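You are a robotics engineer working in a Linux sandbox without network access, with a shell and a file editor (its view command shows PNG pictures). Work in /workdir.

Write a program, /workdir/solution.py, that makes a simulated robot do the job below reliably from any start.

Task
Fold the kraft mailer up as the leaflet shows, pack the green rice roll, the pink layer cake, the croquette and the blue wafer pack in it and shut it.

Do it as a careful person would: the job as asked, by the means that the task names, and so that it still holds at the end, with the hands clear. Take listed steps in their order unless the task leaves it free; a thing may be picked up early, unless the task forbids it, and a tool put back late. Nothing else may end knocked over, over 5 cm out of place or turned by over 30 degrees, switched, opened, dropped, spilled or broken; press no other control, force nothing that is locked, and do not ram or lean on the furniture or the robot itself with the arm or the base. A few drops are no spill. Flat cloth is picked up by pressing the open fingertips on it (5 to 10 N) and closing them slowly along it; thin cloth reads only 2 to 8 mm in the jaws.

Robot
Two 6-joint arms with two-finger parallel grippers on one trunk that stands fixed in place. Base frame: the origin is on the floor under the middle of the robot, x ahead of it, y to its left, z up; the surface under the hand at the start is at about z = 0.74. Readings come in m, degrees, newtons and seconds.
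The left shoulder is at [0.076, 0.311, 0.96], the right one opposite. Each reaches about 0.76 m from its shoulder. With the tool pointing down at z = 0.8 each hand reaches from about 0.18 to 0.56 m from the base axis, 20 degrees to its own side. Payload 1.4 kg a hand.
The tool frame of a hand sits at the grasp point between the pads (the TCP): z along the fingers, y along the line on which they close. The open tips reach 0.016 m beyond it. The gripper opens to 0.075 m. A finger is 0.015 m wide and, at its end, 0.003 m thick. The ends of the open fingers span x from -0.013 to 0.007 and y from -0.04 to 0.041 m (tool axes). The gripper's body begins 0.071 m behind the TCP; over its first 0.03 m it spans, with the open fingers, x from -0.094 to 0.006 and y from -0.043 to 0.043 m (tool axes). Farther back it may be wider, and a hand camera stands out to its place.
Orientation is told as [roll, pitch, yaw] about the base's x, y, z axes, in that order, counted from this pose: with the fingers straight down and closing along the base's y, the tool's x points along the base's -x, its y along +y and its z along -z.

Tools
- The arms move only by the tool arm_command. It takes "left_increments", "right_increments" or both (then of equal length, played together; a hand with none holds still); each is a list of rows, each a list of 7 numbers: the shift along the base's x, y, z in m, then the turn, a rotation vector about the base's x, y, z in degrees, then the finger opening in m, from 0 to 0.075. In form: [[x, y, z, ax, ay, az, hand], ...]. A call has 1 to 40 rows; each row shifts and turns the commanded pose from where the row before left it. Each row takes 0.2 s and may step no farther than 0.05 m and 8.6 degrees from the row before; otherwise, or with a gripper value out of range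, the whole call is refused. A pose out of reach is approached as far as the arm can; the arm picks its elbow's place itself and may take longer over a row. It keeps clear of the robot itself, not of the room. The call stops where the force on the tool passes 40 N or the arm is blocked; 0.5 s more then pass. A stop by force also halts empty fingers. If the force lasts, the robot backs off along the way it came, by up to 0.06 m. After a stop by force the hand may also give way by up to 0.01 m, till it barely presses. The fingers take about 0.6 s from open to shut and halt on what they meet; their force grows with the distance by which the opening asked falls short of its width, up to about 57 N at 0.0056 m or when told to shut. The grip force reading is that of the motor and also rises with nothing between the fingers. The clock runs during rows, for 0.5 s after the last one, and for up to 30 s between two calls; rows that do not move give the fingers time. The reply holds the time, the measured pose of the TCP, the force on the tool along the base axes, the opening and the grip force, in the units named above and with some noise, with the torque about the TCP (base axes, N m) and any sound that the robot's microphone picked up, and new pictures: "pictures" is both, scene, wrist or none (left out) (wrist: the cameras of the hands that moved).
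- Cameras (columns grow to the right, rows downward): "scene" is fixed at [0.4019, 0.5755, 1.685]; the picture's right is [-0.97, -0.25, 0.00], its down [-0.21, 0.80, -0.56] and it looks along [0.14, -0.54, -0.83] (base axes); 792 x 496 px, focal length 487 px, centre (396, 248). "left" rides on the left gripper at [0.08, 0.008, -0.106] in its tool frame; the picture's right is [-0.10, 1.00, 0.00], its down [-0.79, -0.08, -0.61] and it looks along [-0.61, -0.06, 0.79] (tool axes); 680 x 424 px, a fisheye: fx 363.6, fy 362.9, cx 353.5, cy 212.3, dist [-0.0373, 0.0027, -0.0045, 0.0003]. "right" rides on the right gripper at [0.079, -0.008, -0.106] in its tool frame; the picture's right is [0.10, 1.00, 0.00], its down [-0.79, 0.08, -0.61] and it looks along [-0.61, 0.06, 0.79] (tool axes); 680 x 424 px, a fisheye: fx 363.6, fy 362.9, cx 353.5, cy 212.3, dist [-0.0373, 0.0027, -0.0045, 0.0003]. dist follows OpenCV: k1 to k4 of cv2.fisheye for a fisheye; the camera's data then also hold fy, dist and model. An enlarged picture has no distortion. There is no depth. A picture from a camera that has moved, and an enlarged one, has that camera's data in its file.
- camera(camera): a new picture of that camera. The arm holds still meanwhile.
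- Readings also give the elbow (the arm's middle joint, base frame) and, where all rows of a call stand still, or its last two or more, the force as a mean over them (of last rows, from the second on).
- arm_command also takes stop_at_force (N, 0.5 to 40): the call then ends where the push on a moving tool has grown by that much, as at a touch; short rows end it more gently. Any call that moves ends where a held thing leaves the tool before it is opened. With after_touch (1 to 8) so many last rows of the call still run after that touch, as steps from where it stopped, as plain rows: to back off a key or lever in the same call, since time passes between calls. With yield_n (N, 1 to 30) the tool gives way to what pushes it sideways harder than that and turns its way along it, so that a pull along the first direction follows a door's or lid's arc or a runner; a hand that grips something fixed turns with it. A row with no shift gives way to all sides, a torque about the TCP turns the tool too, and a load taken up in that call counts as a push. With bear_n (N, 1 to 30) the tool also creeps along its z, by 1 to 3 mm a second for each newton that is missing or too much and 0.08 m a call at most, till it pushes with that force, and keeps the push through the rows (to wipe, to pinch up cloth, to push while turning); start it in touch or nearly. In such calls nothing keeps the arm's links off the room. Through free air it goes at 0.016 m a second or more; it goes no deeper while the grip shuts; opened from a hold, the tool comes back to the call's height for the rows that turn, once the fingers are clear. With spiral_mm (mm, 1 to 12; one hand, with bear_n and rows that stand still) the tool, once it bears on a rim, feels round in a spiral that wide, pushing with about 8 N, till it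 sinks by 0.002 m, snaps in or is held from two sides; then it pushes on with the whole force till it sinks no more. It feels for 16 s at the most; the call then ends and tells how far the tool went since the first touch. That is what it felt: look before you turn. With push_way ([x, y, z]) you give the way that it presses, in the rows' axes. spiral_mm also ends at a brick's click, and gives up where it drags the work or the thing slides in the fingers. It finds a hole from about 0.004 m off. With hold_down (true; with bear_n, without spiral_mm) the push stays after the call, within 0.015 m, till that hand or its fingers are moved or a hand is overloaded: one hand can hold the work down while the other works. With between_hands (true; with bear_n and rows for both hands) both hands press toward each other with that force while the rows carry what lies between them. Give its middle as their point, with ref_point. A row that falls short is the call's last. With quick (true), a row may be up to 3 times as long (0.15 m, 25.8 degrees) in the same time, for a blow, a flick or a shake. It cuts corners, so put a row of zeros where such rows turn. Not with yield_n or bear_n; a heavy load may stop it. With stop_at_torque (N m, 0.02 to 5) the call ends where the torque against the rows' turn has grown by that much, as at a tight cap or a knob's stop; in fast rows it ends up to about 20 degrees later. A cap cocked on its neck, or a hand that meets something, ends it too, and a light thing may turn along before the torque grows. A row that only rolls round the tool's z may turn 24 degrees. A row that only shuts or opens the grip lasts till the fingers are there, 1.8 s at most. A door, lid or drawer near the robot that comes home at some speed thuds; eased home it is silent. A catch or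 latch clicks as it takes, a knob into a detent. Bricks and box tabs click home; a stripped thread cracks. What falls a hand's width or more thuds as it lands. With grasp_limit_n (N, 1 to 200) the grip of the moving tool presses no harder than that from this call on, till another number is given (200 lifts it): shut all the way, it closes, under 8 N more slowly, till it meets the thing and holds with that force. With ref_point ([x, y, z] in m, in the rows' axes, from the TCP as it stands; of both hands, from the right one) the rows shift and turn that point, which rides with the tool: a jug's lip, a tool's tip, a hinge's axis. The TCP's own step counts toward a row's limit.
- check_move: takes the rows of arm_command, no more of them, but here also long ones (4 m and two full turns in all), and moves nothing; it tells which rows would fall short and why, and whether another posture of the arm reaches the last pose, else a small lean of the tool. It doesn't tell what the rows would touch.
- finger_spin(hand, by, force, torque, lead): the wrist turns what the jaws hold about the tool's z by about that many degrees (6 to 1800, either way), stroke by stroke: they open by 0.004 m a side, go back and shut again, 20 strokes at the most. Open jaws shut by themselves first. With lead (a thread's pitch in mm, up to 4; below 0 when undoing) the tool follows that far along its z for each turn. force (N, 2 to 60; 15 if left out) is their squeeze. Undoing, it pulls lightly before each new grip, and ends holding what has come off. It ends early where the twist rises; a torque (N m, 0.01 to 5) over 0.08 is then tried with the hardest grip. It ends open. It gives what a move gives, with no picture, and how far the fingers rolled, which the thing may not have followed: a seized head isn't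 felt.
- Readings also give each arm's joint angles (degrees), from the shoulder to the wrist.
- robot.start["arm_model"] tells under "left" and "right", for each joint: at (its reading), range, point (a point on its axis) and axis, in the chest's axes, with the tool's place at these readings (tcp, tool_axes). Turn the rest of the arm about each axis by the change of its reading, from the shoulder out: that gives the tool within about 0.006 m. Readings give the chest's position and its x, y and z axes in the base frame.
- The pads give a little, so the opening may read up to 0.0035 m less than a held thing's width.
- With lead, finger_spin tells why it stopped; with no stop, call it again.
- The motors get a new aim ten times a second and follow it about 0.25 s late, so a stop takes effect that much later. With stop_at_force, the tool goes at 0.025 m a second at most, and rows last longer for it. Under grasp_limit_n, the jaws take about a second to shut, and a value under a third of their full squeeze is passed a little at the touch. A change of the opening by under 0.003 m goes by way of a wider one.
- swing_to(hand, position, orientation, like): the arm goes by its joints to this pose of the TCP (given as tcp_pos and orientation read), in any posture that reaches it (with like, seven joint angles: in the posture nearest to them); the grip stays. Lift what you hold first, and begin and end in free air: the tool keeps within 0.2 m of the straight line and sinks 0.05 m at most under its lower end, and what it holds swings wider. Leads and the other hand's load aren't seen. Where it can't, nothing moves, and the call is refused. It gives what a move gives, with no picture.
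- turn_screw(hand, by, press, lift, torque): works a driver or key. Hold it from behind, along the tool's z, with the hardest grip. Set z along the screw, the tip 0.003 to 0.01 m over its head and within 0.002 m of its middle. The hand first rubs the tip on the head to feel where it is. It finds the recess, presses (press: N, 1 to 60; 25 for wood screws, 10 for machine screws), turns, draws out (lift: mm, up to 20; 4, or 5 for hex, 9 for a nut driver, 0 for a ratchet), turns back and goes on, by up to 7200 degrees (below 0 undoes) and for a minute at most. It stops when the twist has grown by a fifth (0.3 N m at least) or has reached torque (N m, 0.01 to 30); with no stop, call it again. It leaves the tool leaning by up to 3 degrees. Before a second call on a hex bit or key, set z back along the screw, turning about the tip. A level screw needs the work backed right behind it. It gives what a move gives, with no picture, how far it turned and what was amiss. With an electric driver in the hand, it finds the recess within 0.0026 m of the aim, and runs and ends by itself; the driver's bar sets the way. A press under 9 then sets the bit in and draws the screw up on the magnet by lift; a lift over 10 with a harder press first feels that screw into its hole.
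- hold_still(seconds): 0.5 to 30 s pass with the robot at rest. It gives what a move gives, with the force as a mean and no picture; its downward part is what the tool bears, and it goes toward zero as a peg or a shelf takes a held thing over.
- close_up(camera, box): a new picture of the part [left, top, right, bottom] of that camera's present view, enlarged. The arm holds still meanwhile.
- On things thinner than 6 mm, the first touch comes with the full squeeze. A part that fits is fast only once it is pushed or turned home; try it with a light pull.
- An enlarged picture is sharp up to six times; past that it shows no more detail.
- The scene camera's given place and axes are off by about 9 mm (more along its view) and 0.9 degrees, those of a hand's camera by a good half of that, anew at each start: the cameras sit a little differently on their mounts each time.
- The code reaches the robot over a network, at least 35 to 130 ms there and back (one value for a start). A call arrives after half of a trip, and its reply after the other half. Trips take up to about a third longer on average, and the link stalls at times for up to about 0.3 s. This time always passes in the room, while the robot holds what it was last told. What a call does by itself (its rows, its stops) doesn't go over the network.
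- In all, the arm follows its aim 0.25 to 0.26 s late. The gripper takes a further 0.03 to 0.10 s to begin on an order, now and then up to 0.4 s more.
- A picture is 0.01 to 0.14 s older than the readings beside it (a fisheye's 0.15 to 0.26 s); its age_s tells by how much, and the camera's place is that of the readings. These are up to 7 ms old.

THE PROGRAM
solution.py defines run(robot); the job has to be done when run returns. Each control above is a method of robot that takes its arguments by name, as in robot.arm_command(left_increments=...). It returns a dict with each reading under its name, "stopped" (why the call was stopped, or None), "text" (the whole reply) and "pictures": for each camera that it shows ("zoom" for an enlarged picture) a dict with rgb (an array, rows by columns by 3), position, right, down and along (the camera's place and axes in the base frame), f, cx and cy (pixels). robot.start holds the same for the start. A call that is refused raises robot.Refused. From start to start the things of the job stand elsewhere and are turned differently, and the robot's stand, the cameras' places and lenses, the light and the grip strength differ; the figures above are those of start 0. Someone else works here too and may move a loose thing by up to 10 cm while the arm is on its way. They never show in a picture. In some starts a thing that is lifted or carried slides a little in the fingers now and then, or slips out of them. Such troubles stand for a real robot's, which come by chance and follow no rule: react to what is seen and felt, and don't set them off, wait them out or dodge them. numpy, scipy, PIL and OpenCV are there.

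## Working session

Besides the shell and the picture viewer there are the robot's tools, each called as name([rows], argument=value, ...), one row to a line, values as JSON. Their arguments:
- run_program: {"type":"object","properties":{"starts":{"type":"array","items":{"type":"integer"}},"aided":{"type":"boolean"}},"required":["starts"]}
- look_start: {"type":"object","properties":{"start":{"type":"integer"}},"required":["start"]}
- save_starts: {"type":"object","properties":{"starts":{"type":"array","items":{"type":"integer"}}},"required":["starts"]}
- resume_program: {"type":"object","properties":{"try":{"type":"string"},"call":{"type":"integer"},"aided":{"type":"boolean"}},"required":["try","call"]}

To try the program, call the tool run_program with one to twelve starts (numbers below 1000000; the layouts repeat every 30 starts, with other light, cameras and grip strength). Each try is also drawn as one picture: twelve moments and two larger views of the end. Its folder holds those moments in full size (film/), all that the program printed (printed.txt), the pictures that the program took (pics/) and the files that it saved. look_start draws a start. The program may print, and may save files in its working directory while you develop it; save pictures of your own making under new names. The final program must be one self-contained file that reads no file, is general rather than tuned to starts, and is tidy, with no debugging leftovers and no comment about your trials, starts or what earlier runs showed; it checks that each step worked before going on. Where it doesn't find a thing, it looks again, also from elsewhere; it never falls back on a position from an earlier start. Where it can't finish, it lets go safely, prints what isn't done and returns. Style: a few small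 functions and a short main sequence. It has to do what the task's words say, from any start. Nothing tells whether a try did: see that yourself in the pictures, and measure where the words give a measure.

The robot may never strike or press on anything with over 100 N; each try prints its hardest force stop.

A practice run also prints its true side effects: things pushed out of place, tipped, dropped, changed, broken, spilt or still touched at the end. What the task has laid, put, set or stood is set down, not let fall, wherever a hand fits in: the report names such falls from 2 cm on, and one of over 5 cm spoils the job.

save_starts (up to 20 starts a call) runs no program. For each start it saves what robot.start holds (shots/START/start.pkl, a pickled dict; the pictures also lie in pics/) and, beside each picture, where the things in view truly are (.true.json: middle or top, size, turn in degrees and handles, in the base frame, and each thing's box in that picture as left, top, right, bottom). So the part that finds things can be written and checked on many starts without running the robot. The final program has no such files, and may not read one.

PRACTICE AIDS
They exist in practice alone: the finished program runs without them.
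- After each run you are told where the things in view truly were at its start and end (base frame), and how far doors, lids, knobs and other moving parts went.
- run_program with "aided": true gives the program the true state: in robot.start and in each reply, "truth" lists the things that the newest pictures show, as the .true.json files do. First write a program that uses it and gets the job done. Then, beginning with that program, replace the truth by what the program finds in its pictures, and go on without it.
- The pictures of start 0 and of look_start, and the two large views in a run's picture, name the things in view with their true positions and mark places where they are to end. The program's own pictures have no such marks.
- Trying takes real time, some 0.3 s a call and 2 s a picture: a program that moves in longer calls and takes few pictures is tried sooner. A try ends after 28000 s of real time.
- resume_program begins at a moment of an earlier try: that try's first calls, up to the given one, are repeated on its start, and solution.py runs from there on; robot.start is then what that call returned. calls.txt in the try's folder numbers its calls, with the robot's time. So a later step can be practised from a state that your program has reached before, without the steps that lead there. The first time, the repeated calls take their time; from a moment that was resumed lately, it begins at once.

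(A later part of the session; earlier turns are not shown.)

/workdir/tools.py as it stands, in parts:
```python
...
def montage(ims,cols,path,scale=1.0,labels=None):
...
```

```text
truly, parts that move: kraft mailer right inner wall turns from 90 (shut) to 0 (open) degrees: 0 at the start, 0 to 107.1 on the way, 91.2 at the end; kraft mailer right wall top turns from 90 (shut) to 0 (open) degrees: 0 at the start, -0.1 to 102 on the way, 88.2 at the end; kraft mailer right outer wall turns from 90 (shut) to 0 (open) degrees: -0 at the start, -0.2 to 90.4 on the way, 89.6 at the end; kraft mailer right front ear turns from 90 (shut) to 0 (open) degrees: -0 at the start, -79.7 to 168.7 on the way, 89.5 at the end; kraft mailer right back ear turns from 90 (shut) to 0 (open) degrees: 0 at the start, -8.7 to 172 on the way, 89.5 at the end; kraft mailer right lid wing turns from 90 (shut) to 0 (open) degrees: 0 at the start, 0 to 172.1 on the way, 103.2 at the end; kraft mailer back wall turns from 90 (shut) to 0 (open) degrees: -0 at the start, -1 to 142.3 on the way, 88.8 at the end; kraft mailer lid turns from 90 (shut) to 0 (open) degrees: -0 at the start, -5.8 to 93.4 on the way, 93.3 at the end
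The mailer is folded, packed and shut.

start 418: the program ran to its end; ended at 740 s after 509 calls; force stops 0; side effects: none; picture: runs/141_start418/film.png
truly, at the start (base frame, m): kraft mailer middle [0.443, -0.024, 0.741], turned -30.0 degrees; green rice roll middle [0.447, 0.486, 0.754], turned 92.0 degrees; kraft mailer inside top [0.445, -0.02, 0.742], turned -30.0 degrees; pink layer cake middle [0.367, 0.488, 0.754], turned 83.0 degrees; croquette middle [0.466, -0.275, 0.754], turned -160.0 degrees; blue wafer pack middle [0.497, -0.348, 0.753], turned -151.0 degrees; snack tray middle [0.407, 0.487, 0.745], turned 88.0 degrees; snack tray middle [0.482, -0.312, 0.745], turned -157.0 degrees; kraft mailer left lid wing middle [0.439, 0.184, 0.741], turned to 0.0 degrees (shut 90.0, open 0.0); kraft mailer right front ear middle [0.499, -0.157, 0.741], turned to -0.0 degrees (shut 90.0, open 0.0); guava juice bottle middle [0.4, 0.94, 0.794], turned -115.0 degrees
truly, at the end (base frame, m): kraft mailer left wall top middle [0.423, 0.084, 0.803], turned to 88.0 degrees (shut 90.0, open 0.0); kraft mailer right wall top middle [0.407, -0.095, 0.803], turned to 90.3 degrees (shut 90.0, open 0.0); snack tray middle [0.482, -0.312, 0.745], turned -157.0 degrees; kraft mailer left outer wall middle [0.424, 0.087, 0.772], turned to 89.5 degrees (shut 90.0, open 0.0); kraft mailer right outer wall middle [0.407, -0.097, 0.772], turned to 89.5 degrees (shut 90.0, open 0.0); kraft mailer left lid wing middle [0.425, 0.078, 0.778], turned to 89.0 degrees (shut 90.0, open 0.0); kraft mailer right front ear middle [0.372, -0.091, 0.773], turned to 89.5 degrees (shut 90.0, open 0.0); kraft mailer left inner wall middle [0.423, 0.081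, 0.773], turned to 91.3 degrees (shut 90.0, open 0.0); kraft mailer right inner wall middle [0.407, -0.092, 0.772], turned to 89.0 degrees (shut 90.0, open 0.0); kraft mailer right lid wing middle [0.41, -0.083, 0.778], turned to 103.2 degrees (shut 90.0, open 0.0); kraft mailer lid middle [0.418, -0.005, 0.801], turned to 93.6 degrees (shut 90.0, open 0.0); kraft mailer front wall middle [0.354, 0.0, 0.771], turned to 84.3 degrees (shut 90.0, open 0.0); kraft mailer back wall middle [0.474, -0.01, 0.772], turned to 88.5 degrees (shut 90.0, open 0.0); snack tray middle [0.408, 0.487, 0.745], turned 88.0 degrees
truly, parts that move: kraft mailer left lid wing turns from 90 (shut) to 0 (open) degrees: 0 at the start, 0 to 104 on the way, 89 at the end; kraft mailer right front ear turns from 90 (shut) to 0 (open) degrees: -0 at the start, -80 to 168.1 on the way, 89.5 at the end; kraft mailer left back ear turns from 90 (shut) to 0 (open) degrees: 0 at the start, -10.9 to 172 on the way, 89.5 at the end; kraft mailer front wall turns from 90 (shut) to 0 (open) degrees: 0 at the start, 0 to 164.3 on the way, 84.3 at the end; kraft mailer tuck flap turns from 90 (shut) to 0 (open) degrees: -0 at the start, -0 to 120 on the way, 85.7 at the end; kraft mailer lid turns from 90 (shut) to 0 (open) degrees: 0 at the start, -2.2 to 93.6 on the way, 93.6 at the end; kraft mailer left inner wall turns from 90 (shut) to 0 (open) degrees: 0 at the start, -0.1 to 106 on the way, 91.3 at the end; kraft mailer left wall top turns from 90 (shut) to 0 (open) degrees: 0 at the start, -0.1 to 99.7 on the way, 88 at the end
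The mailer is folded, packed and shut.

start 419: the program ran to its end; ended at 781 s after 530 calls; force stops 0; side effects: none; picture: runs/141_start419/film.png
truly, at the start (base frame, m): kraft mailer middle [0.375, -0.038, 0.741], turned -103.0 degrees; green rice roll middle [0.408, 0.37, 0.754], turned 106.0 degrees; kraft mailer inside top [0.379, -0.039, 0.742], turned -103.0 degrees; pink layer cake middle [0.33, 0.353, 0.754], turned 97.0 degrees; croquette middle [0.596, -0.406, 0.754], turned -125.0 degrees; blue wafer pack middle [0.664, -0.449, 0.753], turned -116.0 degrees; kraft mailer left front ear middle [0.315, 0.093, 0.741], turned to -0.0 degrees (shut 90.0, open 0.0); kraft mailer right inner wall middle [0.333, -0.223, 0.741], turned to 0.0 degrees (shut 90.0, open 0.0); kraft mailer right wall top middle [0.34, -0.191, 0.741], turned to 0.0 degrees (shut 90.0, open 0.0); kraft mailer right outer wall middle [0.348, -0.158, 0.741], turned to -0.0 degrees (shut 90.0, open 0.0); kraft mailer left outer wall middle [0.402, 0.082, 0.741], turned to -0.0 degrees (shut 90.0, open 0.0); kraft mailer left wall top middle [0.41, 0.114, 0.741], turned to 0.0 degrees (shut 90.0, open 0.0); kraft mailer right front ear middle [0.264, -0.131, 0.741], turned to -0.0 degrees (shut 90.0, open 0.0); kraft mailer left inner wall middle [0.417, 0.146, 0.741], turned to 0.0 degrees (shut 90.0, open 0.0); kraft mailer right back ear middle [0.435, -0.17, 0.741], turned to 0.0 degrees (shut 90.0, open 0.0); kraft mailer front wall middle [0.289, -0.019, 0.741], turned to 0.0 degrees (shut 90.0, open 0.0)
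truly, at the end (base frame, m): kraft mailer left wall top middle [0.466, 0.102, 0.803], turned to 86.6 degrees (shut 90.0, open 0.0); kraft mailer right wall top middle [0.452, -0.077, 0.803], turned to 89.1 degrees (shut 90.0, open 0.0); kraft mailer left front ear middle [0.431, 0.104, 0.773], turned to 89.6 degrees (shut 90.0, open 0.0); kraft mailer left outer wall middle [0.466, 0.104, 0.772], turned to 89.6 degrees (shut 90.0, open 0.0); kraft mailer right outer wall middle [0.452, -0.079, 0.772], turned to 89.6 degrees (shut 90.0, open 0.0); kraft mailer left lid wing middle [0.465, 0.096, 0.778], turned to 89.1 degrees (shut 90.0, open 0.0); kraft mailer left inner wall middle [0.466, 0.099, 0.773], turned to 92.7 degrees (shut 90.0, open 0.0); snack tray middle [0.369, 0.361, 0.745], turned 102.0 degrees; kraft mailer right inner wall middle [0.452, -0.074, 0.773], turned to 90.2 degrees (shut 90.0, open 0.0); kraft mailer right lid wing middle [0.452, -0.066, 0.778], turned to 103.2 degrees (shut 90.0, open 0.0); kraft mailer lid middle [0.459, 0.012, 0.801], turned to 90.9 degrees (shut 90.0, open 0.0); kraft mailer front wall middle [0.399, 0.017, 0.772], turned to 84.7 degrees (shut 90.0, open 0.0); kraft mailer tuck flap middle [0.403, 0.017, 0.771], turned to 88.6 degrees (shut 90.0, open 0.0); snack tray middle [0.648, -0.431, 0.745], turned -121.0 degrees
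truly, parts that move: kraft mailer left front ear turns from 90 (shut) to 0 (open) degrees: -0 at the start, -80.2 to 168.9 on the way, 89.6 at the end; kraft mailer right inner wall turns from 90 (shut) to 0 (open) degrees: 0 at the start, -0.1 to 108.2 on the way, 90.2 at the end; kraft mailer right wall top turns from 90 (shut) to 0 (open) degrees: 0 at the start, -0.1 to 89.8 on the way, 89.1 at the end; kraft mailer right outer wall turns from 90 (shut) to 0 (open) degrees: -0 at the start, -0 to 90.4 on the way, 89.6 at the end; kraft mailer left outer wall turns from 90 (shut) to 0 (open) degrees: -0 at the start, -0 to 90.5 on the way, 89.6 at the end; kraft mailer left wall top turns from 90 (shut) to 0 (open) degrees: 0 at the start, 0 to 89.1 on the way, 86.6 at the end; kraft mailer right front ear turns from 90 (shut) to 0 (open) degrees: -0 at the start, -80.2 to 169.6 on the way, 89.5 at the end; kraft mailer left inner wall turns from 90 (shut) to 0 (open) degrees: 0 at the start, 0 to 108.1 on the way, 92.7 at the end
The mailer is folded, packed and shut.

start 420: the program ran to its end; ended at 764 s after 507 calls; force stops 0; side effects: none; picture: runs/141_start420/film.png
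truly, at the start (base frame, m): kraft mailer middle [0.464, -0.024, 0.741], turned 63.0 degrees; green rice roll middle [0.519, 0.379, 0.754], turned -67.0 degrees; kraft mailer inside top [0.461, -0.022, 0.742], turned 63.0 degrees; pink layer cake middle [0.595, 0.405, 0.754], turned -76.0 degrees; croquette middle [0.605, -0.408, 0.754], turned 52.0 degrees; blue wafer pack middle [0.539, -0.363, 0.753], turned 61.0 degrees; kraft mailer right lid wing middle [0.353, 0.152, 0.741], turned to 0.0 degrees (shut 90.0, open 0.0); kraft mailer right back ear middle [0.438, 0.118, 0.741], turned to 0.0 degrees (shut 90.0, open 0.0); kraft mailer lid middle [0.306, 0.056, 0.741], turned to -0.0 degrees (shut 90.0, open 0.0); kraft mailer tuck flap middle [0.231, 0.094, 0.741], turned to -0.0 degrees (shut 90.0, open 0.0); kraft mailer back wall middle [0.385, 0.016, 0.741], turned to -0.0 degrees (shut 90.0, open 0.0); kraft mailer right outer wall middle [0.52, 0.086, 0.741], turned to -0.0 degrees (shut 90.0, open 0.0); kraft mailer right wall top middle [0.535, 0.116, 0.741], turned to -0.0 degrees (shut 90.0, open 0.0); kraft mailer right inner wall middle [0.549, 0.145, 0.741], turned to 0.0 degrees (shut 90.0, open 0.0); kraft mailer left lid wing middle [0.257, -0.039, 0.741], turned to 0.0 degrees (shut 90.0, open 0.0); kraft mailer left back ear middle [0.335, -0.087, 0.741], turned to 0.0 degrees (shut 90.0, open 0.0)
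truly, at the end (base frame, m): kraft mailer right wall top middle [0.441, -0.085, 0.803], turned to 90.5 degrees (shut 90.0, open 0.0); kraft mailer left wall top middle [0.446, 0.095, 0.803], turned to 90.3 degrees (shut 90.0, open 0.0); kraft mailer right outer wall middle [0.441, -0.087, 0.772], turned to 89.6 degrees (shut 90.0, open 0.0); kraft mailer left outer wall middle [0.446, 0.097, 0.772], turned to 89.6 degrees (shut 90.0, open 0.0); kraft mailer left lid wing middle [0.445, 0.089, 0.778], turned to 89.1 degrees (shut 90.0, open 0.0); kraft mailer right inner wall middle [0.441, -0.082, 0.772], turned to 88.8 degrees (shut 90.0, open 0.0); kraft mailer left inner wall middle [0.446, 0.092, 0.772], turned to 89.0 degrees (shut 90.0, open 0.0); kraft mailer right lid wing middle [0.441, -0.073, 0.778], turned to 103.2 degrees (shut 90.0, open 0.0); snack tray middle [0.558, 0.392, 0.745], turned -71.0 degrees; kraft mailer lid middle [0.444, 0.005, 0.801], turned to 91.0 degrees (shut 90.0, open 0.0); snack tray middle [0.574, -0.387, 0.745], turned 56.0 degrees; kraft mailer front wall middle [0.383, 0.007, 0.772], turned to 84.8 degrees (shut 90.0, open 0.0)
truly, parts that move: kraft mailer right lid wing turns from 90 (shut) to 0 (open) degrees: 0 at the start, -1.5 to 172.1 on the way, 103.2 at the end; kraft mailer right back ear turns from 90 (shut) to 0 (open) degrees: 0 at the start, -10 to 172 on the way, 89.6 at the end; kraft mailer lid turns from 90 (shut) to 0 (open) degrees: -0 at the start, -4 to 91.1 on the way, 91 at the end; kraft mailer tuck flap turns from 90 (shut) to 0 (open) degrees: -0 at the start, -0 to 119.5 on the way, 88.5 at the end; kraft mailer back wall turns from 90 (shut) to 0 (open) degrees: -0 at the start, -0 to 142.9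 on the way, 91 at the end; kraft mailer right outer wall turns from 90 (shut) to 0 (open) degrees: -0 at the start, -0 to 90.5 on the way, 89.6 at the end; kraft mailer right wall top turns from 90 (shut) to 0 (open) degrees: -0 at the start, -0 to 99.8 on the way, 90.5 at the end; kraft mailer right inner wall turns from 90 (shut) to 0 (open) degrees: 0 at the start, -0.1 to 107.5 on the way, 88.8 at the end
The mailer is folded, packed and shut.

start 421: the program ran to its end; ended at 750 s after 481 calls; force stops 0; side effects: none; picture: runs/141_start421/film.png
truly, at the start (base frame, m): kraft mailer middle [0.5, -0.096, 0.741], turned 49.0 degrees; green rice roll middle [0.456, 0.337, 0.754], turned 56.0 degrees; kraft mailer inside top [0.497, -0.093, 0.742], turned 49.0 degrees; pink layer cake middle [0.393, 0.386, 0.754], turned 47.0 degrees; croquette middle [0.48, -0.408, 0.754], turned -115.0 degrees; blue wafer pack middle [0.555, -0.438, 0.753], turned -106.0 degrees; kraft mailer tuck flap middle [0.304, 0.077, 0.741], turned to -0.0 degrees (shut 90.0, open 0.0); kraft mailer left wall top middle [0.397, -0.213, 0.741], turned to 0.0 degrees (shut 90.0, open 0.0); kraft mailer left inner wall middle [0.375, -0.238, 0.741], turned to 0.0 degrees (shut 90.0, open 0.0); kraft mailer left back ear middle [0.359, -0.124, 0.741], turned to 0.0 degrees (shut 90.0, open 0.0); kraft mailer left outer wall middle [0.419, -0.188, 0.741], turned to -0.0 degrees (shut 90.0, open 0.0); kraft mailer lid middle [0.368, 0.021, 0.741], turned to -0.0 degrees (shut 90.0, open 0.0); kraft mailer right lid wing middle [0.437, 0.102, 0.741], turned to 0.0 degrees (shut 90.0, open 0.0); kraft mailer left lid wing middle [0.296, -0.058, 0.741],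 turned to 0.0 degrees (shut 90.0, open 0.0); kraft mailer left front ear middle [0.49, -0.24, 0.741], turned to -0.0 degrees (shut 90.0, open 0.0); kraft mailer back wall middle [0.434, -0.037, 0.741], turned to -0.0 degrees (shut 90.0, open 0.0)
truly, at the end (base frame, m): kraft mailer right wall top middle [0.398, -0.083, 0.803], turned to 87.9 degrees (shut 90.0, open 0.0); kraft mailer left wall top middle [0.412, 0.096, 0.803], turned to 88.1 degrees (shut 90.0, open 0.0); kraft mailer right outer wall middle [0.398, -0.085, 0.772], turned to 89.6 degrees (shut 90.0, open 0.0); kraft mailer right inner wall middle [0.398, -0.08, 0.773], turned to 91.4 degrees (shut 90.0, open 0.0); snack tray middle [0.425, 0.361, 0.745], turned 52.0 degrees; kraft mailer left outer wall middle [0.413, 0.098, 0.772], turned to 89.6 degrees (shut 90.0, open 0.0); kraft mailer left lid wing middle [0.411, 0.09, 0.778], turned to 89.1 degrees (shut 90.0, open 0.0); kraft mailer left inner wall middle [0.412, 0.093, 0.773], turned to 91.2 degrees (shut 90.0, open 0.0); kraft mailer lid middle [0.405, 0.006, 0.801], turned to 91.0 degrees (shut 90.0, open 0.0); snack tray middle [0.518, -0.423, 0.745], turned -112.0 degrees; kraft mailer front wall middle [0.344, 0.011, 0.771], turned to 84.2 degrees (shut 90.0, open 0.0); kraft mailer tuck flap middle [0.349, 0.011, 0.771], turned to 88.4 degrees (shut 90.0, open 0.0)
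truly, parts that move: kraft mailer tuck flap turns from 90 (shut) to 0 (open) degrees: -0 at the start, -0 to 117.5 on the way, 88.4 at the end; kraft mailer left wall top turns from 90 (shut) to 0 (open) degrees: 0 at the start, -0.1 to 99.8 on the way, 88.1 at the end; kraft mailer left inner wall turns from 90 (shut) to 0 (open) degrees: 0 at the start, -0.1 to 107.5 on the way, 91.2 at the end; kraft mailer left back ear turns from 90 (shut) to 0 (open) degrees: 0 at the start, -11.9 to 172 on the way, 89.7 at the end; kraft mailer left outer wall turns from 90 (shut) to 0 (open) degrees: -0 at the start, -0 to 90.4 on the way, 89.6 at the end; kraft mailer lid turns from 90 (shut) to 0 (open) degrees: -0 at the start, -6.2 to 91.1 on the way, 91 at the end; kraft mailer right lid wing turns from 90 (shut) to 0 (open) degrees: 0 at the start, 0 to 172 on the way, 103.2 at the end; kraft mailer left lid wing turns from 90 (shut) to 0 (open) degrees: 0 at the start, 0 to 109.1 on the way, 89.1 at the end
The mailer is folded, packed and shut.

start 422: the program ran to its end; ended at 721 s after 490 calls; force stops 0; side effects: none; picture: runs/141_start422/film.png
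truly, at the start (base frame, m): kraft mailer middle [0.42, -0.076, 0.741], turned -103.0 degrees; green rice roll middle [0.359, 0.427, 0.754], turned -121.0 degrees; kraft mailer inside top [0.424, -0.077, 0.742], turned -103.0 degrees; pink layer cake middle [0.425, 0.382, 0.754], turned -130.0 degrees; croquette middle [0.57, -0.416, 0.754], turned -6.0 degrees; blue wafer pack middle [0.574, -0.336, 0.753], turned 3.0 degrees; kraft mailer left front ear middle [0.361, 0.056, 0.741], turned to -0.0 degrees (shut 90.0, open 0.0); kraft mailer left wall top middle [0.455, 0.077, 0.741], turned to 0.0 degrees (shut 90.0, open 0.0); kraft mailer left inner wall middle [0.462, 0.109, 0.741], turned to 0.0 degrees (shut 90.0, open 0.0); kraft mailer left outer wall middle [0.448, 0.044, 0.741], turned to -0.0 degrees (shut 90.0, open 0.0); kraft mailer front wall middle [0.334, -0.056, 0.741], turned to 0.0 degrees (shut 90.0, open 0.0); kraft mailer right front ear middle [0.309, -0.169, 0.741], turned to -0.0 degrees (shut 90.0, open 0.0); kraft mailer right outer wall middle [0.393, -0.196, 0.741], turned to -0.0 degrees (shut 90.0, open 0.0); kraft mailer right wall top middle [0.385, -0.228, 0.741], turned to 0.0 degrees (shut 90.0, open 0.0); kraft mailer right inner wall middle [0.378, -0.26, 0.741], turned to 0.0 degrees (shut 90.0, open 0.0); kraft mailer left back ear middle [0.531, 0.017, 0.741], turned to 0.0 degrees (shut 90.0, open 0.0)
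truly, at the end (base frame, m): kraft mailer right wall top middle [0.401, -0.09, 0.803], turned to 92.3 degrees (shut 90.0, open 0.0); kraft mailer left wall top middle [0.437, 0.086, 0.803], turned to 89.1 degrees (shut 90.0, open 0.0); kraft mailer right outer wall middle [0.4, -0.092, 0.772], turned to 89.6 degrees (shut 90.0, open 0.0); kraft mailer right inner wall middle [0.401, -0.087, 0.772], turned to 87.0 degrees (shut 90.0, open 0.0); kraft mailer right lid wing middle [0.402, -0.079, 0.778], turned to 103.2 degrees (shut 90.0, open 0.0); kraft mailer left outer wall middle [0.438, 0.088, 0.772], turned to 89.6 degrees (shut 90.0, open 0.0); kraft mailer left inner wall middle [0.437, 0.083, 0.773], turned to 90.2 degrees (shut 90.0, open 0.0); snack tray middle [0.392, 0.404, 0.745], turned -125.0 degrees; kraft mailer lid middle [0.419, -0.002, 0.801], turned to 90.8 degrees (shut 90.0, open 0.0); kraft mailer front wall middle [0.362, 0.01, 0.772], turned to 88.6 degrees (shut 90.0, open 0.0); snack tray middle [0.573, -0.379, 0.745], turned -3.0 degrees
truly, parts that move: kraft mailer left front ear turns from 90 (shut) to 0 (open) degrees: -0 at the start, -80.7 to 170.9 on the way, 89.8 at the end; kraft mailer left wall top turns from 90 (shut) to 0 (open) degrees: 0 at the start, -0.1 to 100.8 on the way, 89.1 at the end; kraft mailer left inner wall turns from 90 (shut) to 0 (open) degrees: 0 at the start, -0.1 to 108.3 on the way, 90.2 at the end; kraft mailer left outer wall turns from 90 (shut) to 0 (open) degrees: -0 at the start, -0.2 to 90.5 on the way, 89.6 at the end; kraft mailer front wall turns from 90 (shut) to 0 (open) degrees: 0 at the start, 0 to 164.6 on the way, 88.6 at the end; kraft mailer right front ear turns from 90 (shut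) to 0 (open) degrees: -0 at the start, -78.2 to 169.1 on the way, 89.5 at the end; kraft mailer right outer wall turns from 90 (shut) to 0 (open) degrees: -0 at the start, -0 to 90.3 on the way, 89.6 at the end; kraft mailer right wall top turns from 90 (shut) to 0 (open) degrees: 0 at the start, -0.1 to 100.6 on the way, 92.3 at the end
The mailer is folded, packed and shut.

start 423: the program ran to its end; ended at 782 s after 506 calls; force stops 1, the hardest at 40 N; side effects: none; picture: runs/141_start423/film.png
truly, at the start (base frame, m): kraft mailer middle [0.348, 0.072, 0.741], turned -65.0 degrees; green rice roll middle [0.443, 0.464, 0.754], turned 161.0 degrees; kraft mailer inside top [0.352, 0.073, 0.742], turned -65.0 degrees; pink layer cake middle [0.412, 0.391, 0.754], turned 152.0 degrees; croquette middle [0.427, -0.301, 0.754], turned 137.0 degrees; blue wafer pack middle [0.375, -0.362, 0.753], turned 146.0 degrees; kraft mailer left back ear middle [0.379, 0.213, 0.741], turned to 0.0 degrees (shut 90.0, open 0.0); kraft mailer left wall top middle [0.282, 0.214, 0.741], turned to 0.0 degrees (shut 90.0, open 0.0); kraft mailer left inner wall middle [0.269, 0.243, 0.741], turned to 0.0 degrees (shut 90.0, open 0.0); kraft mailer left outer wall middle [0.296, 0.183, 0.741], turned to -0.0 degrees (shut 90.0, open 0.0); kraft mailer left lid wing middle [0.465, 0.244, 0.741], turned to 0.0 degrees (shut 90.0, open 0.0); kraft mailer back wall middle [0.429, 0.109, 0.741], turned to -0.0 degrees (shut 90.0, open 0.0); kraft mailer left front ear middle [0.22, 0.139, 0.741], turned to -0.0 degrees (shut 90.0, open 0.0); kraft mailer right front ear middle [0.317, -0.069, 0.741], turned to -0.0 degrees (shut 90.0, open 0.0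); snack tray middle [0.428, 0.427, 0.745], turned 157.0 degrees; kraft mailer lid middle [0.509, 0.146, 0.741], turned to -0.0 degrees (shut 90.0, open 0.0)
truly, at the end (base frame, m): kraft mailer right wall top middle [0.412, -0.078, 0.803], turned to 89.7 degrees (shut 90.0, open 0.0); kraft mailer left wall top middle [0.428, 0.1, 0.803], turned to 88.3 degrees (shut 90.0, open 0.0); snack tray middle [0.409, -0.321, 0.745], turned 139.0 degrees; kraft mailer right outer wall middle [0.411, -0.081, 0.772], turned to 89.6 degrees (shut 90.0, open 0.0); kraft mailer left front ear middle [0.393, 0.104, 0.773], turned to 89.5 degrees (shut 90.0, open 0.0); kraft mailer right inner wall middle [0.412, -0.075, 0.773], turned to 89.6 degrees (shut 90.0, open 0.0); kraft mailer left outer wall middle [0.428, 0.103, 0.772], turned to 89.6 degrees (shut 90.0, open 0.0); kraft mailer right lid wing middle [0.412, -0.067, 0.778], turned to 103.2 degrees (shut 90.0, open 0.0); kraft mailer left inner wall middle [0.428, 0.098, 0.773], turned to 91.0 degrees (shut 90.0, open 0.0); snack tray middle [0.428, 0.427, 0.745], turned 157.0 degrees; kraft mailer lid middle [0.42, 0.011, 0.801], turned to 91.1 degrees (shut 90.0, open 0.0); kraft mailer front wall middle [0.359, 0.017, 0.771], turned to 84.3 degrees (shut 90.0, open 0.0); kraft mailer tuck flap middle [0.364, 0.016, 0.771], turned to 88.4 degrees (shut 90.0, open 0.0); leaflet middle [0.753, 0.07, 0.873], turned -97.0 degrees
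truly, parts that move: kraft mailer left back ear turns from 90 (shut) to 0 (open) degrees: 0 at the start, -5.2 to 172 on the way, 89.5 at the end; kraft mailer left wall top turns from 90 (shut) to 0 (open) degrees: 0 at the start, -0.1 to 100.6 on the way, 88.3 at the end; kraft mailer left inner wall turns from 90 (shut) to 0 (open) degrees: 0 at the start, -0.1 to 108.3 on the way, 91 at the end; kraft mailer left outer wall turns from 90 (shut) to 0 (open) degrees: -0 at the start, -0 to 90.4 on the way, 89.6 at the end; kraft mailer left lid wing turns from 90 (shut) to 0 (open) degrees: 0 at the start, 0 to 107.6 on the way, 89 at the end; kraft mailer back wall turns from 90 (shut) to 0 (open) degrees: -0 at the start, -0 to 140.4 on the way, 90.9 at the end; kraft mailer left front ear turns from 90 (shut) to 0 (open) degrees: -0 at the start, -74.5 to 168.6 on the way, 89.5 at the end; kraft mailer right front ear turns from 90 (shut) to 0 (open) degrees: -0 at the start, -80.6 to 169.3 on the way, 89.5 at the end
The mailer is folded, packed and shut.
```

```bash
cd /workdir; cat src/e_find.py src/f_flat.py; cat runs/141_start412/calls.txt | awk '{printf "%s:%s:%s ",$1,$2,substr($4,1,4)}'; python - <<'E'
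import sys,glob,os
from tools import *
fs=sorted(glob.glob('runs/141_start412/pics/*.png'))
print([os.path.basename(f)[:-4] for f in fs])
fs=[f for f in fs if 'scene' in f]
montage([np.array(Image.open(f).convert('RGB')) for f in fs],4,'tmp/v.png',0.6,[os.path.basename(f)[:-4] for f in fs])
E
```

```text
# ---------------------------------------------------------------- finding things

CELL = 0.004
GRID = np.stack(np.meshgrid(np.arange(0.1, 0.85, CELL), np.arange(-0.72, 0.66, CELL), TABLE, indexing='ij'), -1)[:, :, 0]


def from_above(cam, image, z=TABLE):
    """A picture laid out on the grid of the table, zero where it does not reach."""
    points = GRID + UP * (z - TABLE)
    return sample(image, project(cam, points)) * (unit(points - cam['position']) @ cam['along'] > 0.4)


def blank_rings():
    """A band just inside and one just outside the flat blank's outline, centred on the base panel."""
    size = int(0.32 / CELL)
    mask = np.zeros((2 * size + 1, 2 * size + 1), np.uint8)
    for _, _, _, outline in PANELS.values():
        cv2.fillPoly(mask, [np.round(np.array(outline)[:, ::-1] / 1000 / CELL + size).astype(np.int32)], 1)
    disc = cv2.getStructuringElement(cv2.MORPH_ELLIPSE, (11, 11))
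    return (mask - cv2.erode(mask, disc)).astype(np.float32), (cv2.dilate(mask, disc) - mask).astype(np.float32)


def find_blank(belief, pictures):
    """The place at which the flat blank best fits all pictures."""
    maps = []
    for picture in pictures:
        cam, (warm, light) = belief.camera(picture)[0], warmth(picture['rgb'])
        maps.append([from_above(cam, (test & (light > 50)).astype(np.float32)) for test in (warm > 0.09, warm < -0.05)])
    rings, best = blank_rings(), (0.0, None)
    size = len(rings[0])
    for yaw in range(-180, 180, 4):
        warp = cv2.getRotationMatrix2D((size // 2, size // 2), yaw, 1.0)
        inner, outer = (cv2.warpAffine(ring, warp, (size, size)) / ring.sum() for ring in rings)
        total = 0.0
        for kraft, blue in maps:
            fit = (cv2.filter2D(kraft, -1, inner - 0.5 * outer, borderType=cv2.BORDER_CONSTANT)
                   + cv2.filter2D(blue, -1, outer - inner, borderType=cv2.BORDER_CONSTANT)) / 2
            total = total + cv2.dilate(fit, np.ones((7, 7))) + 0.2 * fit
        if total.max() > best[0]:
            best = (total.max(), [*GRID[np.unravel_index(total.argmax(), total.shape)][:2], np.radians(yaw)])
    return best[1]


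def table_edge(belief, pictures):
    """The x of the table's near edge."""
    table = np.zeros(GRID.shape[:2], bool)
    for picture in pictures:
        warm, light = (from_above(belief.camera(picture)[0], image) for image in warmth(picture['rgb']))
        table |= (light > 95) & (warm < -0.06) & (np.abs(GRID[..., 1]) < 0.45)
    rows = cv2.erode(table.astype(np.uint8), np.ones((7, 7))).sum(1) > 10
    return GRID[rows.argmax(), 0, 0] - 3 * CELL




# ---------------------------------------------------------------- the flat blank

def survey(rig, middle, calibrate=False):
    """Look at the flat blank from above with both hands and the scene camera."""
    rig.travel({name: (np.array([0.38, 0.5 * middle + side * 0.27, 0.97]), tool_axes(UP, side * LEFT), 0.075)
                for name, side in SIDE.items()})
    pictures = [rig.picture(camera) for camera in (*HANDS, 'scene')]
    belief = rig.belief
    for picture, hand in zip(pictures, rig.hands.values()):
        if calibrate:
            belief.calibrate_mount(picture, hand.tcp, hand.tool, hand.opening)
    belief.x[belief.CARD][:3] = find_blank(belief, pictures)
    belief.loosen(12, 3)
    belief.update(pictures)
    return pictures


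def drag(rig, shift, angle, beyond, force=10.0):
    """Press on the blank with both hands, and slide and turn it under them, aiming so far beyond the way's end."""
    hub = rig.belief.card().at(*HUB, 1.6)
    shift, angle = shift / 0.72, angle / 0.72 + np.clip(angle, -6, 6)
    above, landing, slide = {}, {}, {}
    for name, side in SIDE.items():
        way = np.array([hub + s * shift + spin(UP, (s - 0.5) * angle) @ LEFT * side * 0.085
                        for s in np.linspace(0, 1, 5)])
        way = np.vstack([way, way[-1] + beyond * unit(way[-1] - way[-2])])
        axes = [rig.hands[name].within_reach(p, tool_axes(leaning(side * LEFT, 10), -AHEAD)) for p in way]
        above[name] = [(way[0] + UP * z, axes[0], 0.0) for z in (0.05, 0.012)]
        landing[name] = [(way[0] - UP * 0.006, None, None)]
        slide[name] = [(way[0], None, None, -force * UP)] + [
            (p, R, None, force * (0.42 * ahead - UP)) for p, R, ahead in zip(way, axes, unit(np.gradient(way, axis=0)))]
    rig.move(above, speed=0.045)
    rig.move(landing, speed=0.004)
    rig.move(slide, speed=0.015)
    rig.move({name: [(hand.pose()[0], None, None), (hand.pose()[0] + UP * 0.05, None, None)]
              for name, hand in rig.hands.items()})


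def tray_edge(rig, name):
    """The y at which the tray on one hand's side begins, as told by the two snacks that lie side by side in it."""
    a, b = (search(rig, snack)[0] for snack in SNACKS if snack.hand == name)
    along = unit(a - b)
    tray = (a + b) / 2 + np.mgrid[-0.1:0.1:21j, -0.075:0.075:16j].reshape(2, -1).T @ [along, np.cross(UP, along)]
    return SIDE[name] * np.min(SIDE[name] * tray[tray[:, 0] < 0.62, 1], initial=0.4)


def look_round(rig):
    """Find the blank, the table's edge and the room between the trays."""
    rig.belief.table_edge = table_edge(rig.belief, survey(rig, 0.0, calibrate=True))
    rig.room = tray_edge(rig, 'right'), tray_edge(rig, 'left')


def lay_out(rig):
    """Bring the blank between the trays, with its front wall towards one hand and its lid towards the other."""
    edge, (x, middle, _) = rig.belief.table_edge, rig.station(0.245, 0.38)
    side = 1 if middle + 0.03 * rig.belief.card().axes[0, 0] > 0 else -1
    rig.lid_hand, rig.front_hand = HANDS[::side]
    yaw, beyond = 90 * side - 90, 0.016
    log('table', round(edge, 3), np.round(rig.room, 3).tolist(), round(middle, 3), side)  #D
    survey(rig, middle)
    for _ in range(13):
        card = rig.belief.card()
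        angle = wrap(yaw - card.yaw)
        y = rig.station(0.28, 0.38)[1] if abs(angle) > 50 else middle - 0.03 * side
        shift = np.array([max(x, edge + 0.1), y, TABLE]) - card.at(*HUB, 0)
        log('off', 1000 * shift, round(angle, 1))  #D
        if abs(angle) < 8 and np.linalg.norm(shift) < 0.02:
            return
        most = 50 if np.linalg.norm(shift) < 0.06 else 15
        shift, angle = shift * min(1.0, 0.09 / np.linalg.norm(shift)), np.clip(angle, -most, most)
        drag(rig, shift, angle, beyond)
        survey(rig, middle)
        now = rig.belief.card()
        moved = np.linalg.norm(now.at(*HUB, 0) - card.at(*HUB, 0)) + 0.0015 * abs(wrap(now.yaw - card.yaw))
        share = moved / (np.linalg.norm(shift) + 0.0015 * abs(angle))
        beyond = np.clip(beyond + np.interp(share, (0.2, 0.5, 1.1, 1.5), (0.016, 0, 0, -0.016)), 0.016, 0.06)
        log('share', round(share, 2), round(beyond, 3))  #D
    raise Failed('the blank could not be slid into place')
1:3.6:arm_ 2:4.6:hold 3:4.8:came 4:4.9:came 5:5.0:came 6:12.3:arm_ 7:13.4:hold 8:13.4:came 9:13.5:came 10:14.4:arm_ 11:15.5:hold 12:15.6:came 13:15.7:came 14:18.9:arm_ 15:20.0:hold 16:20.1:came 17:20.9:arm_ 18:22.0:hold 19:22.1:came 20:22.2:came 21:25.5:arm_ 22:26.5:hold 23:26.6:came 24:26.7:came 25:26.8:came 26:33.8:arm_ 27:34.6:arm_ 28:35.8:arm_ 29:36.5:arm_ 30:38.8:arm_ 31:39.9:hold 32:40.0:came 33:40.1:came 34:40.2:came 35:58.8:arm_ 36:59.9:hold 37:60.0:came 38:60.1:came 39:60.1:came 40:68.8:arm_ 41:70.4:arm_ 42:74.4:arm_ 43:76.0:arm_ 44:79.4:arm_ 45:80.5:hold 46:80.6:came 47:80.7:came 48:80.8:came 49:88.8:arm_ 50:90.4:arm_ 51:94.4:arm_ 52:96.0:arm_ 53:99.5:arm_ 54:100.6:hold 55:100.7:came 56:100.7:came 57:100.8:came 58:109.3:arm_ 59:110.9:arm_ 60:114.9:arm_ 61:116.5:arm_ 62:120.0:arm_ 63:121.0:hold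 64:121.1:came 65:121.2:came 66:121.2:came 67:130.1:arm_ 68:131.4:arm_ 69:132.6:arm_ 70:134.8:arm_ 71:136.0:arm_ 72:138.0:arm_ 73:140.6:arm_ 74:141.3:swin 75:143.7:arm_ 76:144.5:swin 77:145.6:hold 78:145.6:came 79:145.7:came 80:145.8:came 81:155.3:arm_ 82:156.4:hold 83:156.5:came 84:156.6:came 85:156.7:came 86:163.8:arm_ 87:165.1:arm_ 88:166.3:arm_ 89:168.5:arm_ 90:169.7:arm_ 91:172.0:arm_ 92:174.7:arm_ 93:175.4:swin 94:178.0:arm_ 95:178.8:swin 96:179.9:hold 97:179.9:came 98:180.0:came 99:180.1:came 100:186.3:arm_ 101:187.4:hold 102:187.4:came 103:187.5:came 104:187.6:came 105:194.3:arm_ 106:195.6:arm_ 107:196.8:arm_ 108:199.0:arm_ 109:200.2:arm_ 110:202.4:arm_ 111:205.0:arm_ 112:205.8:swin 113:208.4:arm_ 114:209.2:swin 115:210.2:hold 116:210.3:came 117:210.3:came 118:210.4:came 119:217.7:arm_ 120:218.8:hold 121:218.8:came 122:218.9:came 123:219.0:came 124:225.8:arm_ 125:227.1:arm_ 126:228.3:arm_ 127:230.5:arm_ 128:231.7:arm_ 129:233.9:arm_ 130:236.5:arm_ 131:237.3:swin 132:240.3:arm_ 133:241.1:swin 134:242.2:hold 135:242.2:came 136:242.3:came 137:242.4:came ['000_left', '000_right', '000_scene', '003_left', '004_right', '005_scene', '009_right', '010_scene', '013_right', '014_scene', '017_left', '021_left', '022_scene', '025_left', '026_right', '027_scene', '036_left', '037_right', '038_scene', '042_left', '043_right', '044_scene', '054_left', '055_right', '056_scene', '066_left', '067_right', '068_scene', '077_left', '078_right', '079_scene', '094_left', '095_right', '096_scene', '100_left', '101_right', '102_scene', '116_left', '117_right', '118_scene', '121_left', '122_right', '123_scene', '137_left', '138_right', '139_scene', '142_left', '143_right', '144_scene', '157_left', '158_right', '159_scene']
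```

View /workdir/tmp/v.png

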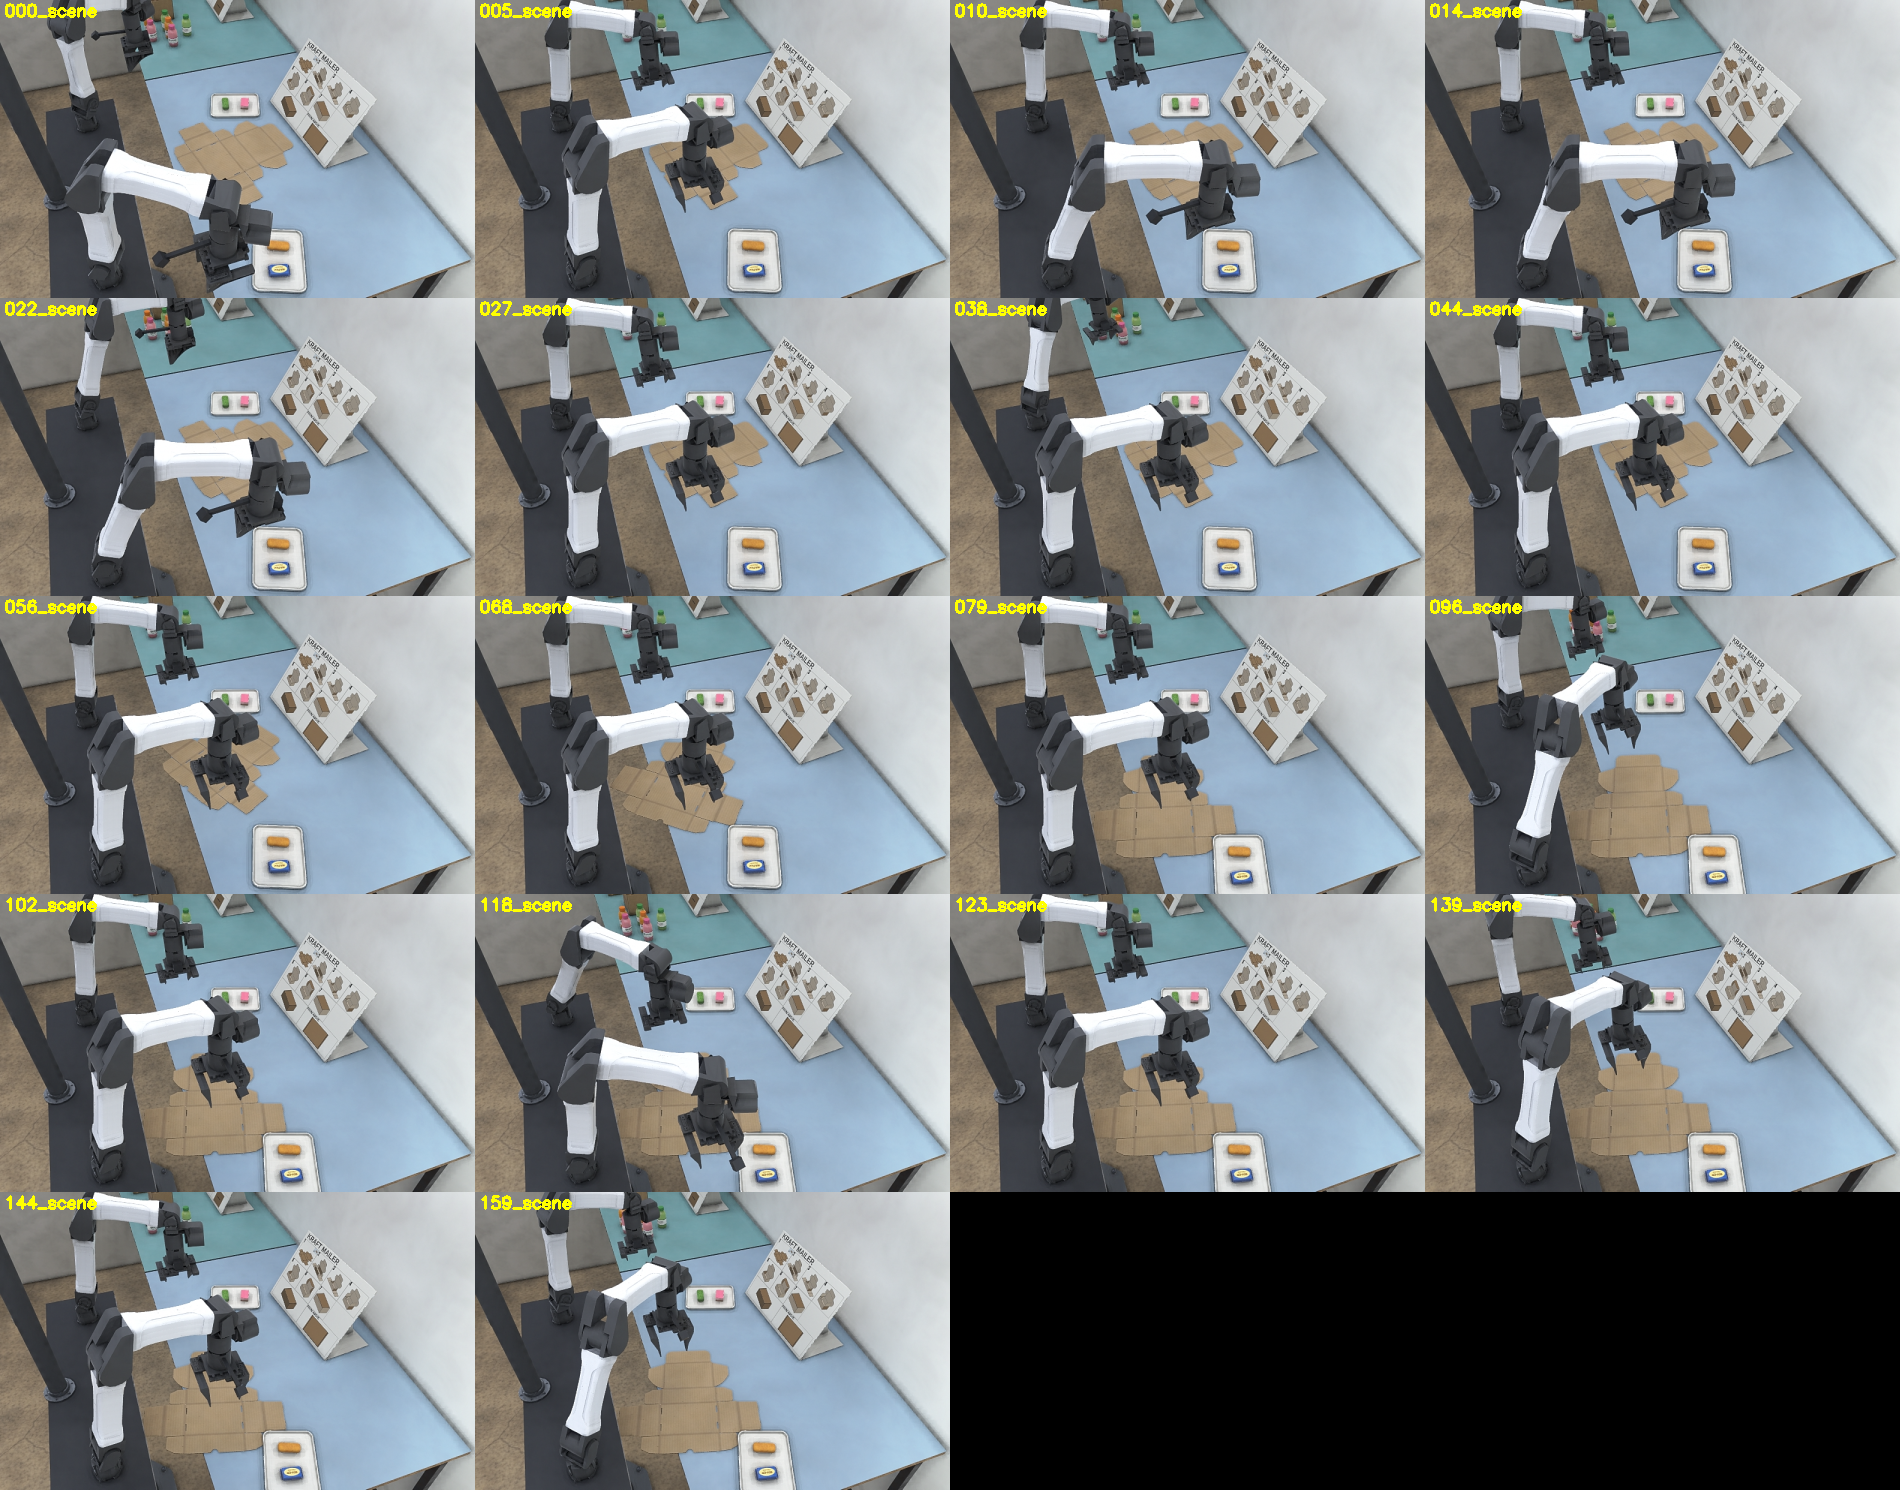

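```bash
cd /workdir; sed -n 1,135p src/i_pack.py; cat runs/141_start412/pics/025_left.json | head -50 | tr -d '\n '; python - <<'E'
import sys,glob,os
from tools import *
fs=[f for f in sorted(glob.glob('runs/141_start412/pics/*.png')) if 'scene' not in f][2:22]
montage([np.array(Image.open(f).convert('RGB')) for f in fs],4,'tmp/v.png',0.68,[os.path.basename(f)[:-4] for f in fs])
E
```

```text
# ---------------------------------------------------------------- packing

class Snack:
    """A snack's hand, hue and least colour strength, size, the shape of its coloured part, and its u in the box."""

    def __init__(self, name, hand, hue, strength, size, corner, foot, u):
        self.name, self.hand, self.hue, self.strength, self.u = name, hand, hue, strength, u
        self.size = np.array(size) / 1000
        ball = unit(np.array([p for p in np.ndindex(3, 3, 3) if p != (1, 1, 1)]) - 1) * corner / 1000
        core = np.array(list(np.ndindex(2, 2, 2))) * 2 - 1
        self.shape = (core[:, None] * (self.size / 2 - corner / 1000) + ball).reshape(-1, 3)
        self.shape[:, 2] = np.maximum(self.shape[:, 2], foot / 1000 - self.size[2] / 2)

    def patches(self, picture):
        """The convex outlines of the patches of this snack's colour, both joined with those near them and alone."""
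        log = np.log(cv2.GaussianBlur(picture['rgb'].astype(np.float32), (0, 0), 0.8) + 8)
        colour = ((log[..., 0] - log[..., 1]) + 1j * (log[..., 2] - log[..., 1])) * np.exp(-1j * np.radians(self.hue))
        least = max(self.strength, np.percentile(colour.real, 90) + 0.1)
        mask = (colour.real > least) & (np.abs(colour.imag) < 0.44 * colour.real) & (log.max(2) > 3.6)
        mask = (cv2.blur(mask.astype(np.float32), (3, 3)) > 0.4).astype(np.uint8)
        near = int(0.016 * picture['f'] / max(picture['position'][2] - TABLE, 0.1))
        groupings = [cv2.connectedComponents(cv2.dilate(mask, np.ones((gap, gap)))) for gap in (near, 1 + near // 6)]
        patches = [np.argwhere((groups == k) & (mask > 0))[:, ::-1] for count, groups in groupings for k in range(1, count)]
        return [cv2.convexHull(np.ascontiguousarray(p, np.int32))[:, 0] + 0.5 for p in patches if len(p) > 25]

    def find(self, belief, picture, z=TABLE + 0.0135):
        """The snack's middle, the yaw of its length, and how well its patch fits (0 to 1); None if it is not seen."""
        cam, best = belief.camera(picture)[0], None

        def footprint(pixels):
            m = cv2.moments(cv2.convexHull((1000 * on_plane(cam, pixels, z)[:, :2]).astype(np.float32)))
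            spread = np.sqrt(np.abs(np.linalg.eigvalsh([[m['mu20'], m['mu11']], [m['mu11'], m['mu02']]])) / max(m['m00'], 1))
            return (np.array([m['m10'], m['m01'], 0.0]) / max(m['m00'], 1) / 1000 + UP * z,
                    np.degrees(np.arctan2(2 * m['mu11'], m['mu20'] - m['mu02'])) / 2, spread + 1e-3)

        for patch in self.patches(picture):
            seen = middle, yaw, _ = footprint(patch)
            if not (0.12 < middle[0] < 0.85 and abs(middle[1]) < 0.7):
                continue
            for _ in range(6):
                drawn = footprint(project(cam, middle + self.shape @ spin(UP, yaw).T))
                middle, yaw = middle + seen[0] - drawn[0], yaw + np.clip(wrap(2 * (seen[1] - drawn[1])) / 2, -15, 15)
            fit = np.prod(np.minimum(seen[2] / drawn[2], drawn[2] / seen[2]))
            if fit > 0.35 and (best is None or fit > best[2]):
                best = middle, yaw, fit
        return best


SNACKS = [Snack('green rice roll', 'left', -114, 0.35, (66, 28, 21), 8, 0, -43),
          Snack('pink layer cake', 'left', 28, 0.34, (54, 32, 20), 1, 12, -46),
          Snack('croquette', 'right', -68, 0.62, (66, 27, 21), 10, 0, 29),
          Snack('blue wafer pack', 'right', 124, 0.26, (61, 32, 18), 3, 0, 29)]


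def spot(rig, snack, *cameras):
    """The best sight of a snack in new pictures of these cameras, or None."""
    sights = [snack.find(rig.belief, rig.picture(camera)) for camera in cameras]
    return max([sight for sight in sights if sight], key=lambda sight: sight[2], default=None)


def search(rig, snack):
    """Look for a snack from several places until it is seen."""
    side = SIDE[snack.hand]
    for x, y, camera in ((0.38, 0.38, -AHEAD), (0.36, 0.25, side * LEFT), (0.34, 0.45, side * LEFT - AHEAD),
                         (0.34, 0.3, -side * LEFT - AHEAD), (0.45, 0.3, -AHEAD)):
        rig.travel({snack.hand: (np.array([x, side * y, 0.98]), tool_axes(UP, camera), 0.0)})
        sight = spot(rig, snack, snack.hand)
        if not sight or sight[2] < 0.6:
            sight = max([s for s in (sight, spot(rig, snack, 'scene')) if s], key=lambda s: s[2], default=None)
        if sight:
            return sight
    raise Failed(f'the {snack.name} was not found')


def grip_axes(hand, sight, facing=(0, 0, 0)):
    """The most upright way of the hand to span a snack, its camera not turned from facing; None if out of reach."""
    tip, yaw = sight[0] - UP * 0.0065, sight[1]
    home, card = unit((hand.chain.points[1] - tip) * [1, 1, 0]), hand.belief.card()
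    for lean, tilt, twist in ((0, 0, 0), (0, 6, 0), (12, 6, 0), (24, 8, 0), (24, 10, 12), (30, 10, 20), (34, 10, 27)):
        for way in sorted((spin(UP, yaw + half) @ AHEAD for half in (0, 180)), key=lambda way: -way @ home):
            way = spin(UP, np.clip(np.degrees(np.arcsin(np.cross(way, home)[2])), -twist, twist)) @ way
            across = np.cross(UP, way)
            axes = spin(way, -tilt * np.sign(across @ home)) @ tool_axes(leaning(way, lean), way)
            if way @ facing >= 0 and all(card.clears(p, axes) and hand.reaches(p, axes) for p in (tip, tip + UP * 0.06)):
                return axes
    return None


def lower(rig, name, tip, axes=None, slack=0.008):
    """Go gently down to a point. Returns whether the fingertips got to within so much of its height."""
    rig.move({name: [(tip, axes, None)]}, speed=0.007)
    return rig.hands[name].pose()[0][2] < tip[2] + slack


def holds(rig, snack):
    hand = rig.hands[snack.hand]
    return 0.014 < hand.opening < snack.size[1] + 0.008 and hand.squeeze > 4


def pick(rig, snack, sight, spare):
    """Close in on a snack, looking on the way, and take it with fingers this much wider. Returns whether it is held."""
    name, height, axes = snack.hand, 0.06, np.zeros((3, 3))
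    for _ in range(6):
        tip = sight[0] * [1, 1, 0] + UP * (TABLE + 0.007)
        axes = grip_axes(rig.hands[name], sight, axes[:, 0])
        if axes is None:
            return False
        across = unit(axes[:, 1] * [1, 1, 0])
        askew = abs(across @ spin(UP, sight[1]) @ AHEAD)
        rig.travel({name: (tip + UP * height, axes, snack.size[1] + spare + 0.02 * askew)})
        before, sight = sight, spot(rig, snack, name)
        log('pick', snack.name, height, sight and (sight[0] * 1000, round(sight[1]), round(sight[2], 2)), rig.robot.seen.get(snack.name, {}).get('centre'), rig.robot.seen.get(snack.name, {}).get('yaw'), 'lean', round(np.degrees(np.arccos(-axes[2, 2]))))  #D
        if not sight:
            return False
        shift = sight[0] - before[0]
        if abs(shift @ across) > 0.009 or np.linalg.norm(shift) > 0.02 or abs(wrap(2 * (sight[1] - before[1]))) > 16:
            rig.move({name: [(tip + UP * 0.06, None, None)]})
            height = 0.06
        elif height > 0.03:
            height = 0.026
        else:
            tip += (shift + across * (shift @ across)) / 2
            if lower(rig, name, tip, slack=0.009):
                rig.move({name: [(None, None, 0.0)]}, grasp_limit_n=14, rest=2)
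            rig.move({name: [(tip + UP * 0.04, None, None)]}, speed=0.012)
            return holds(rig, snack)
    return False


def set_down(rig, snack, tip):
    """Lower a held snack until it lies, open the fingers a little and draw them out along their length."""
    name, hand = snack.hand, rig.hands[snack.hand]
    lower(rig, name, tip)
{"position":[0.3923,0.3457,1.0985],"right":[0.9915,-0.1193,0.052],"down":[-0.1253,-0.7693,0.6264],"along":[-0.0347,-0.6276,-0.7778],"f":363.6,"cx":353.5,"cy":212.3,"fy":362.9,"dist":[-0.0373,0.0027,-0.0045,0.0003],"model":"fisheye","age_s":0.197}
```

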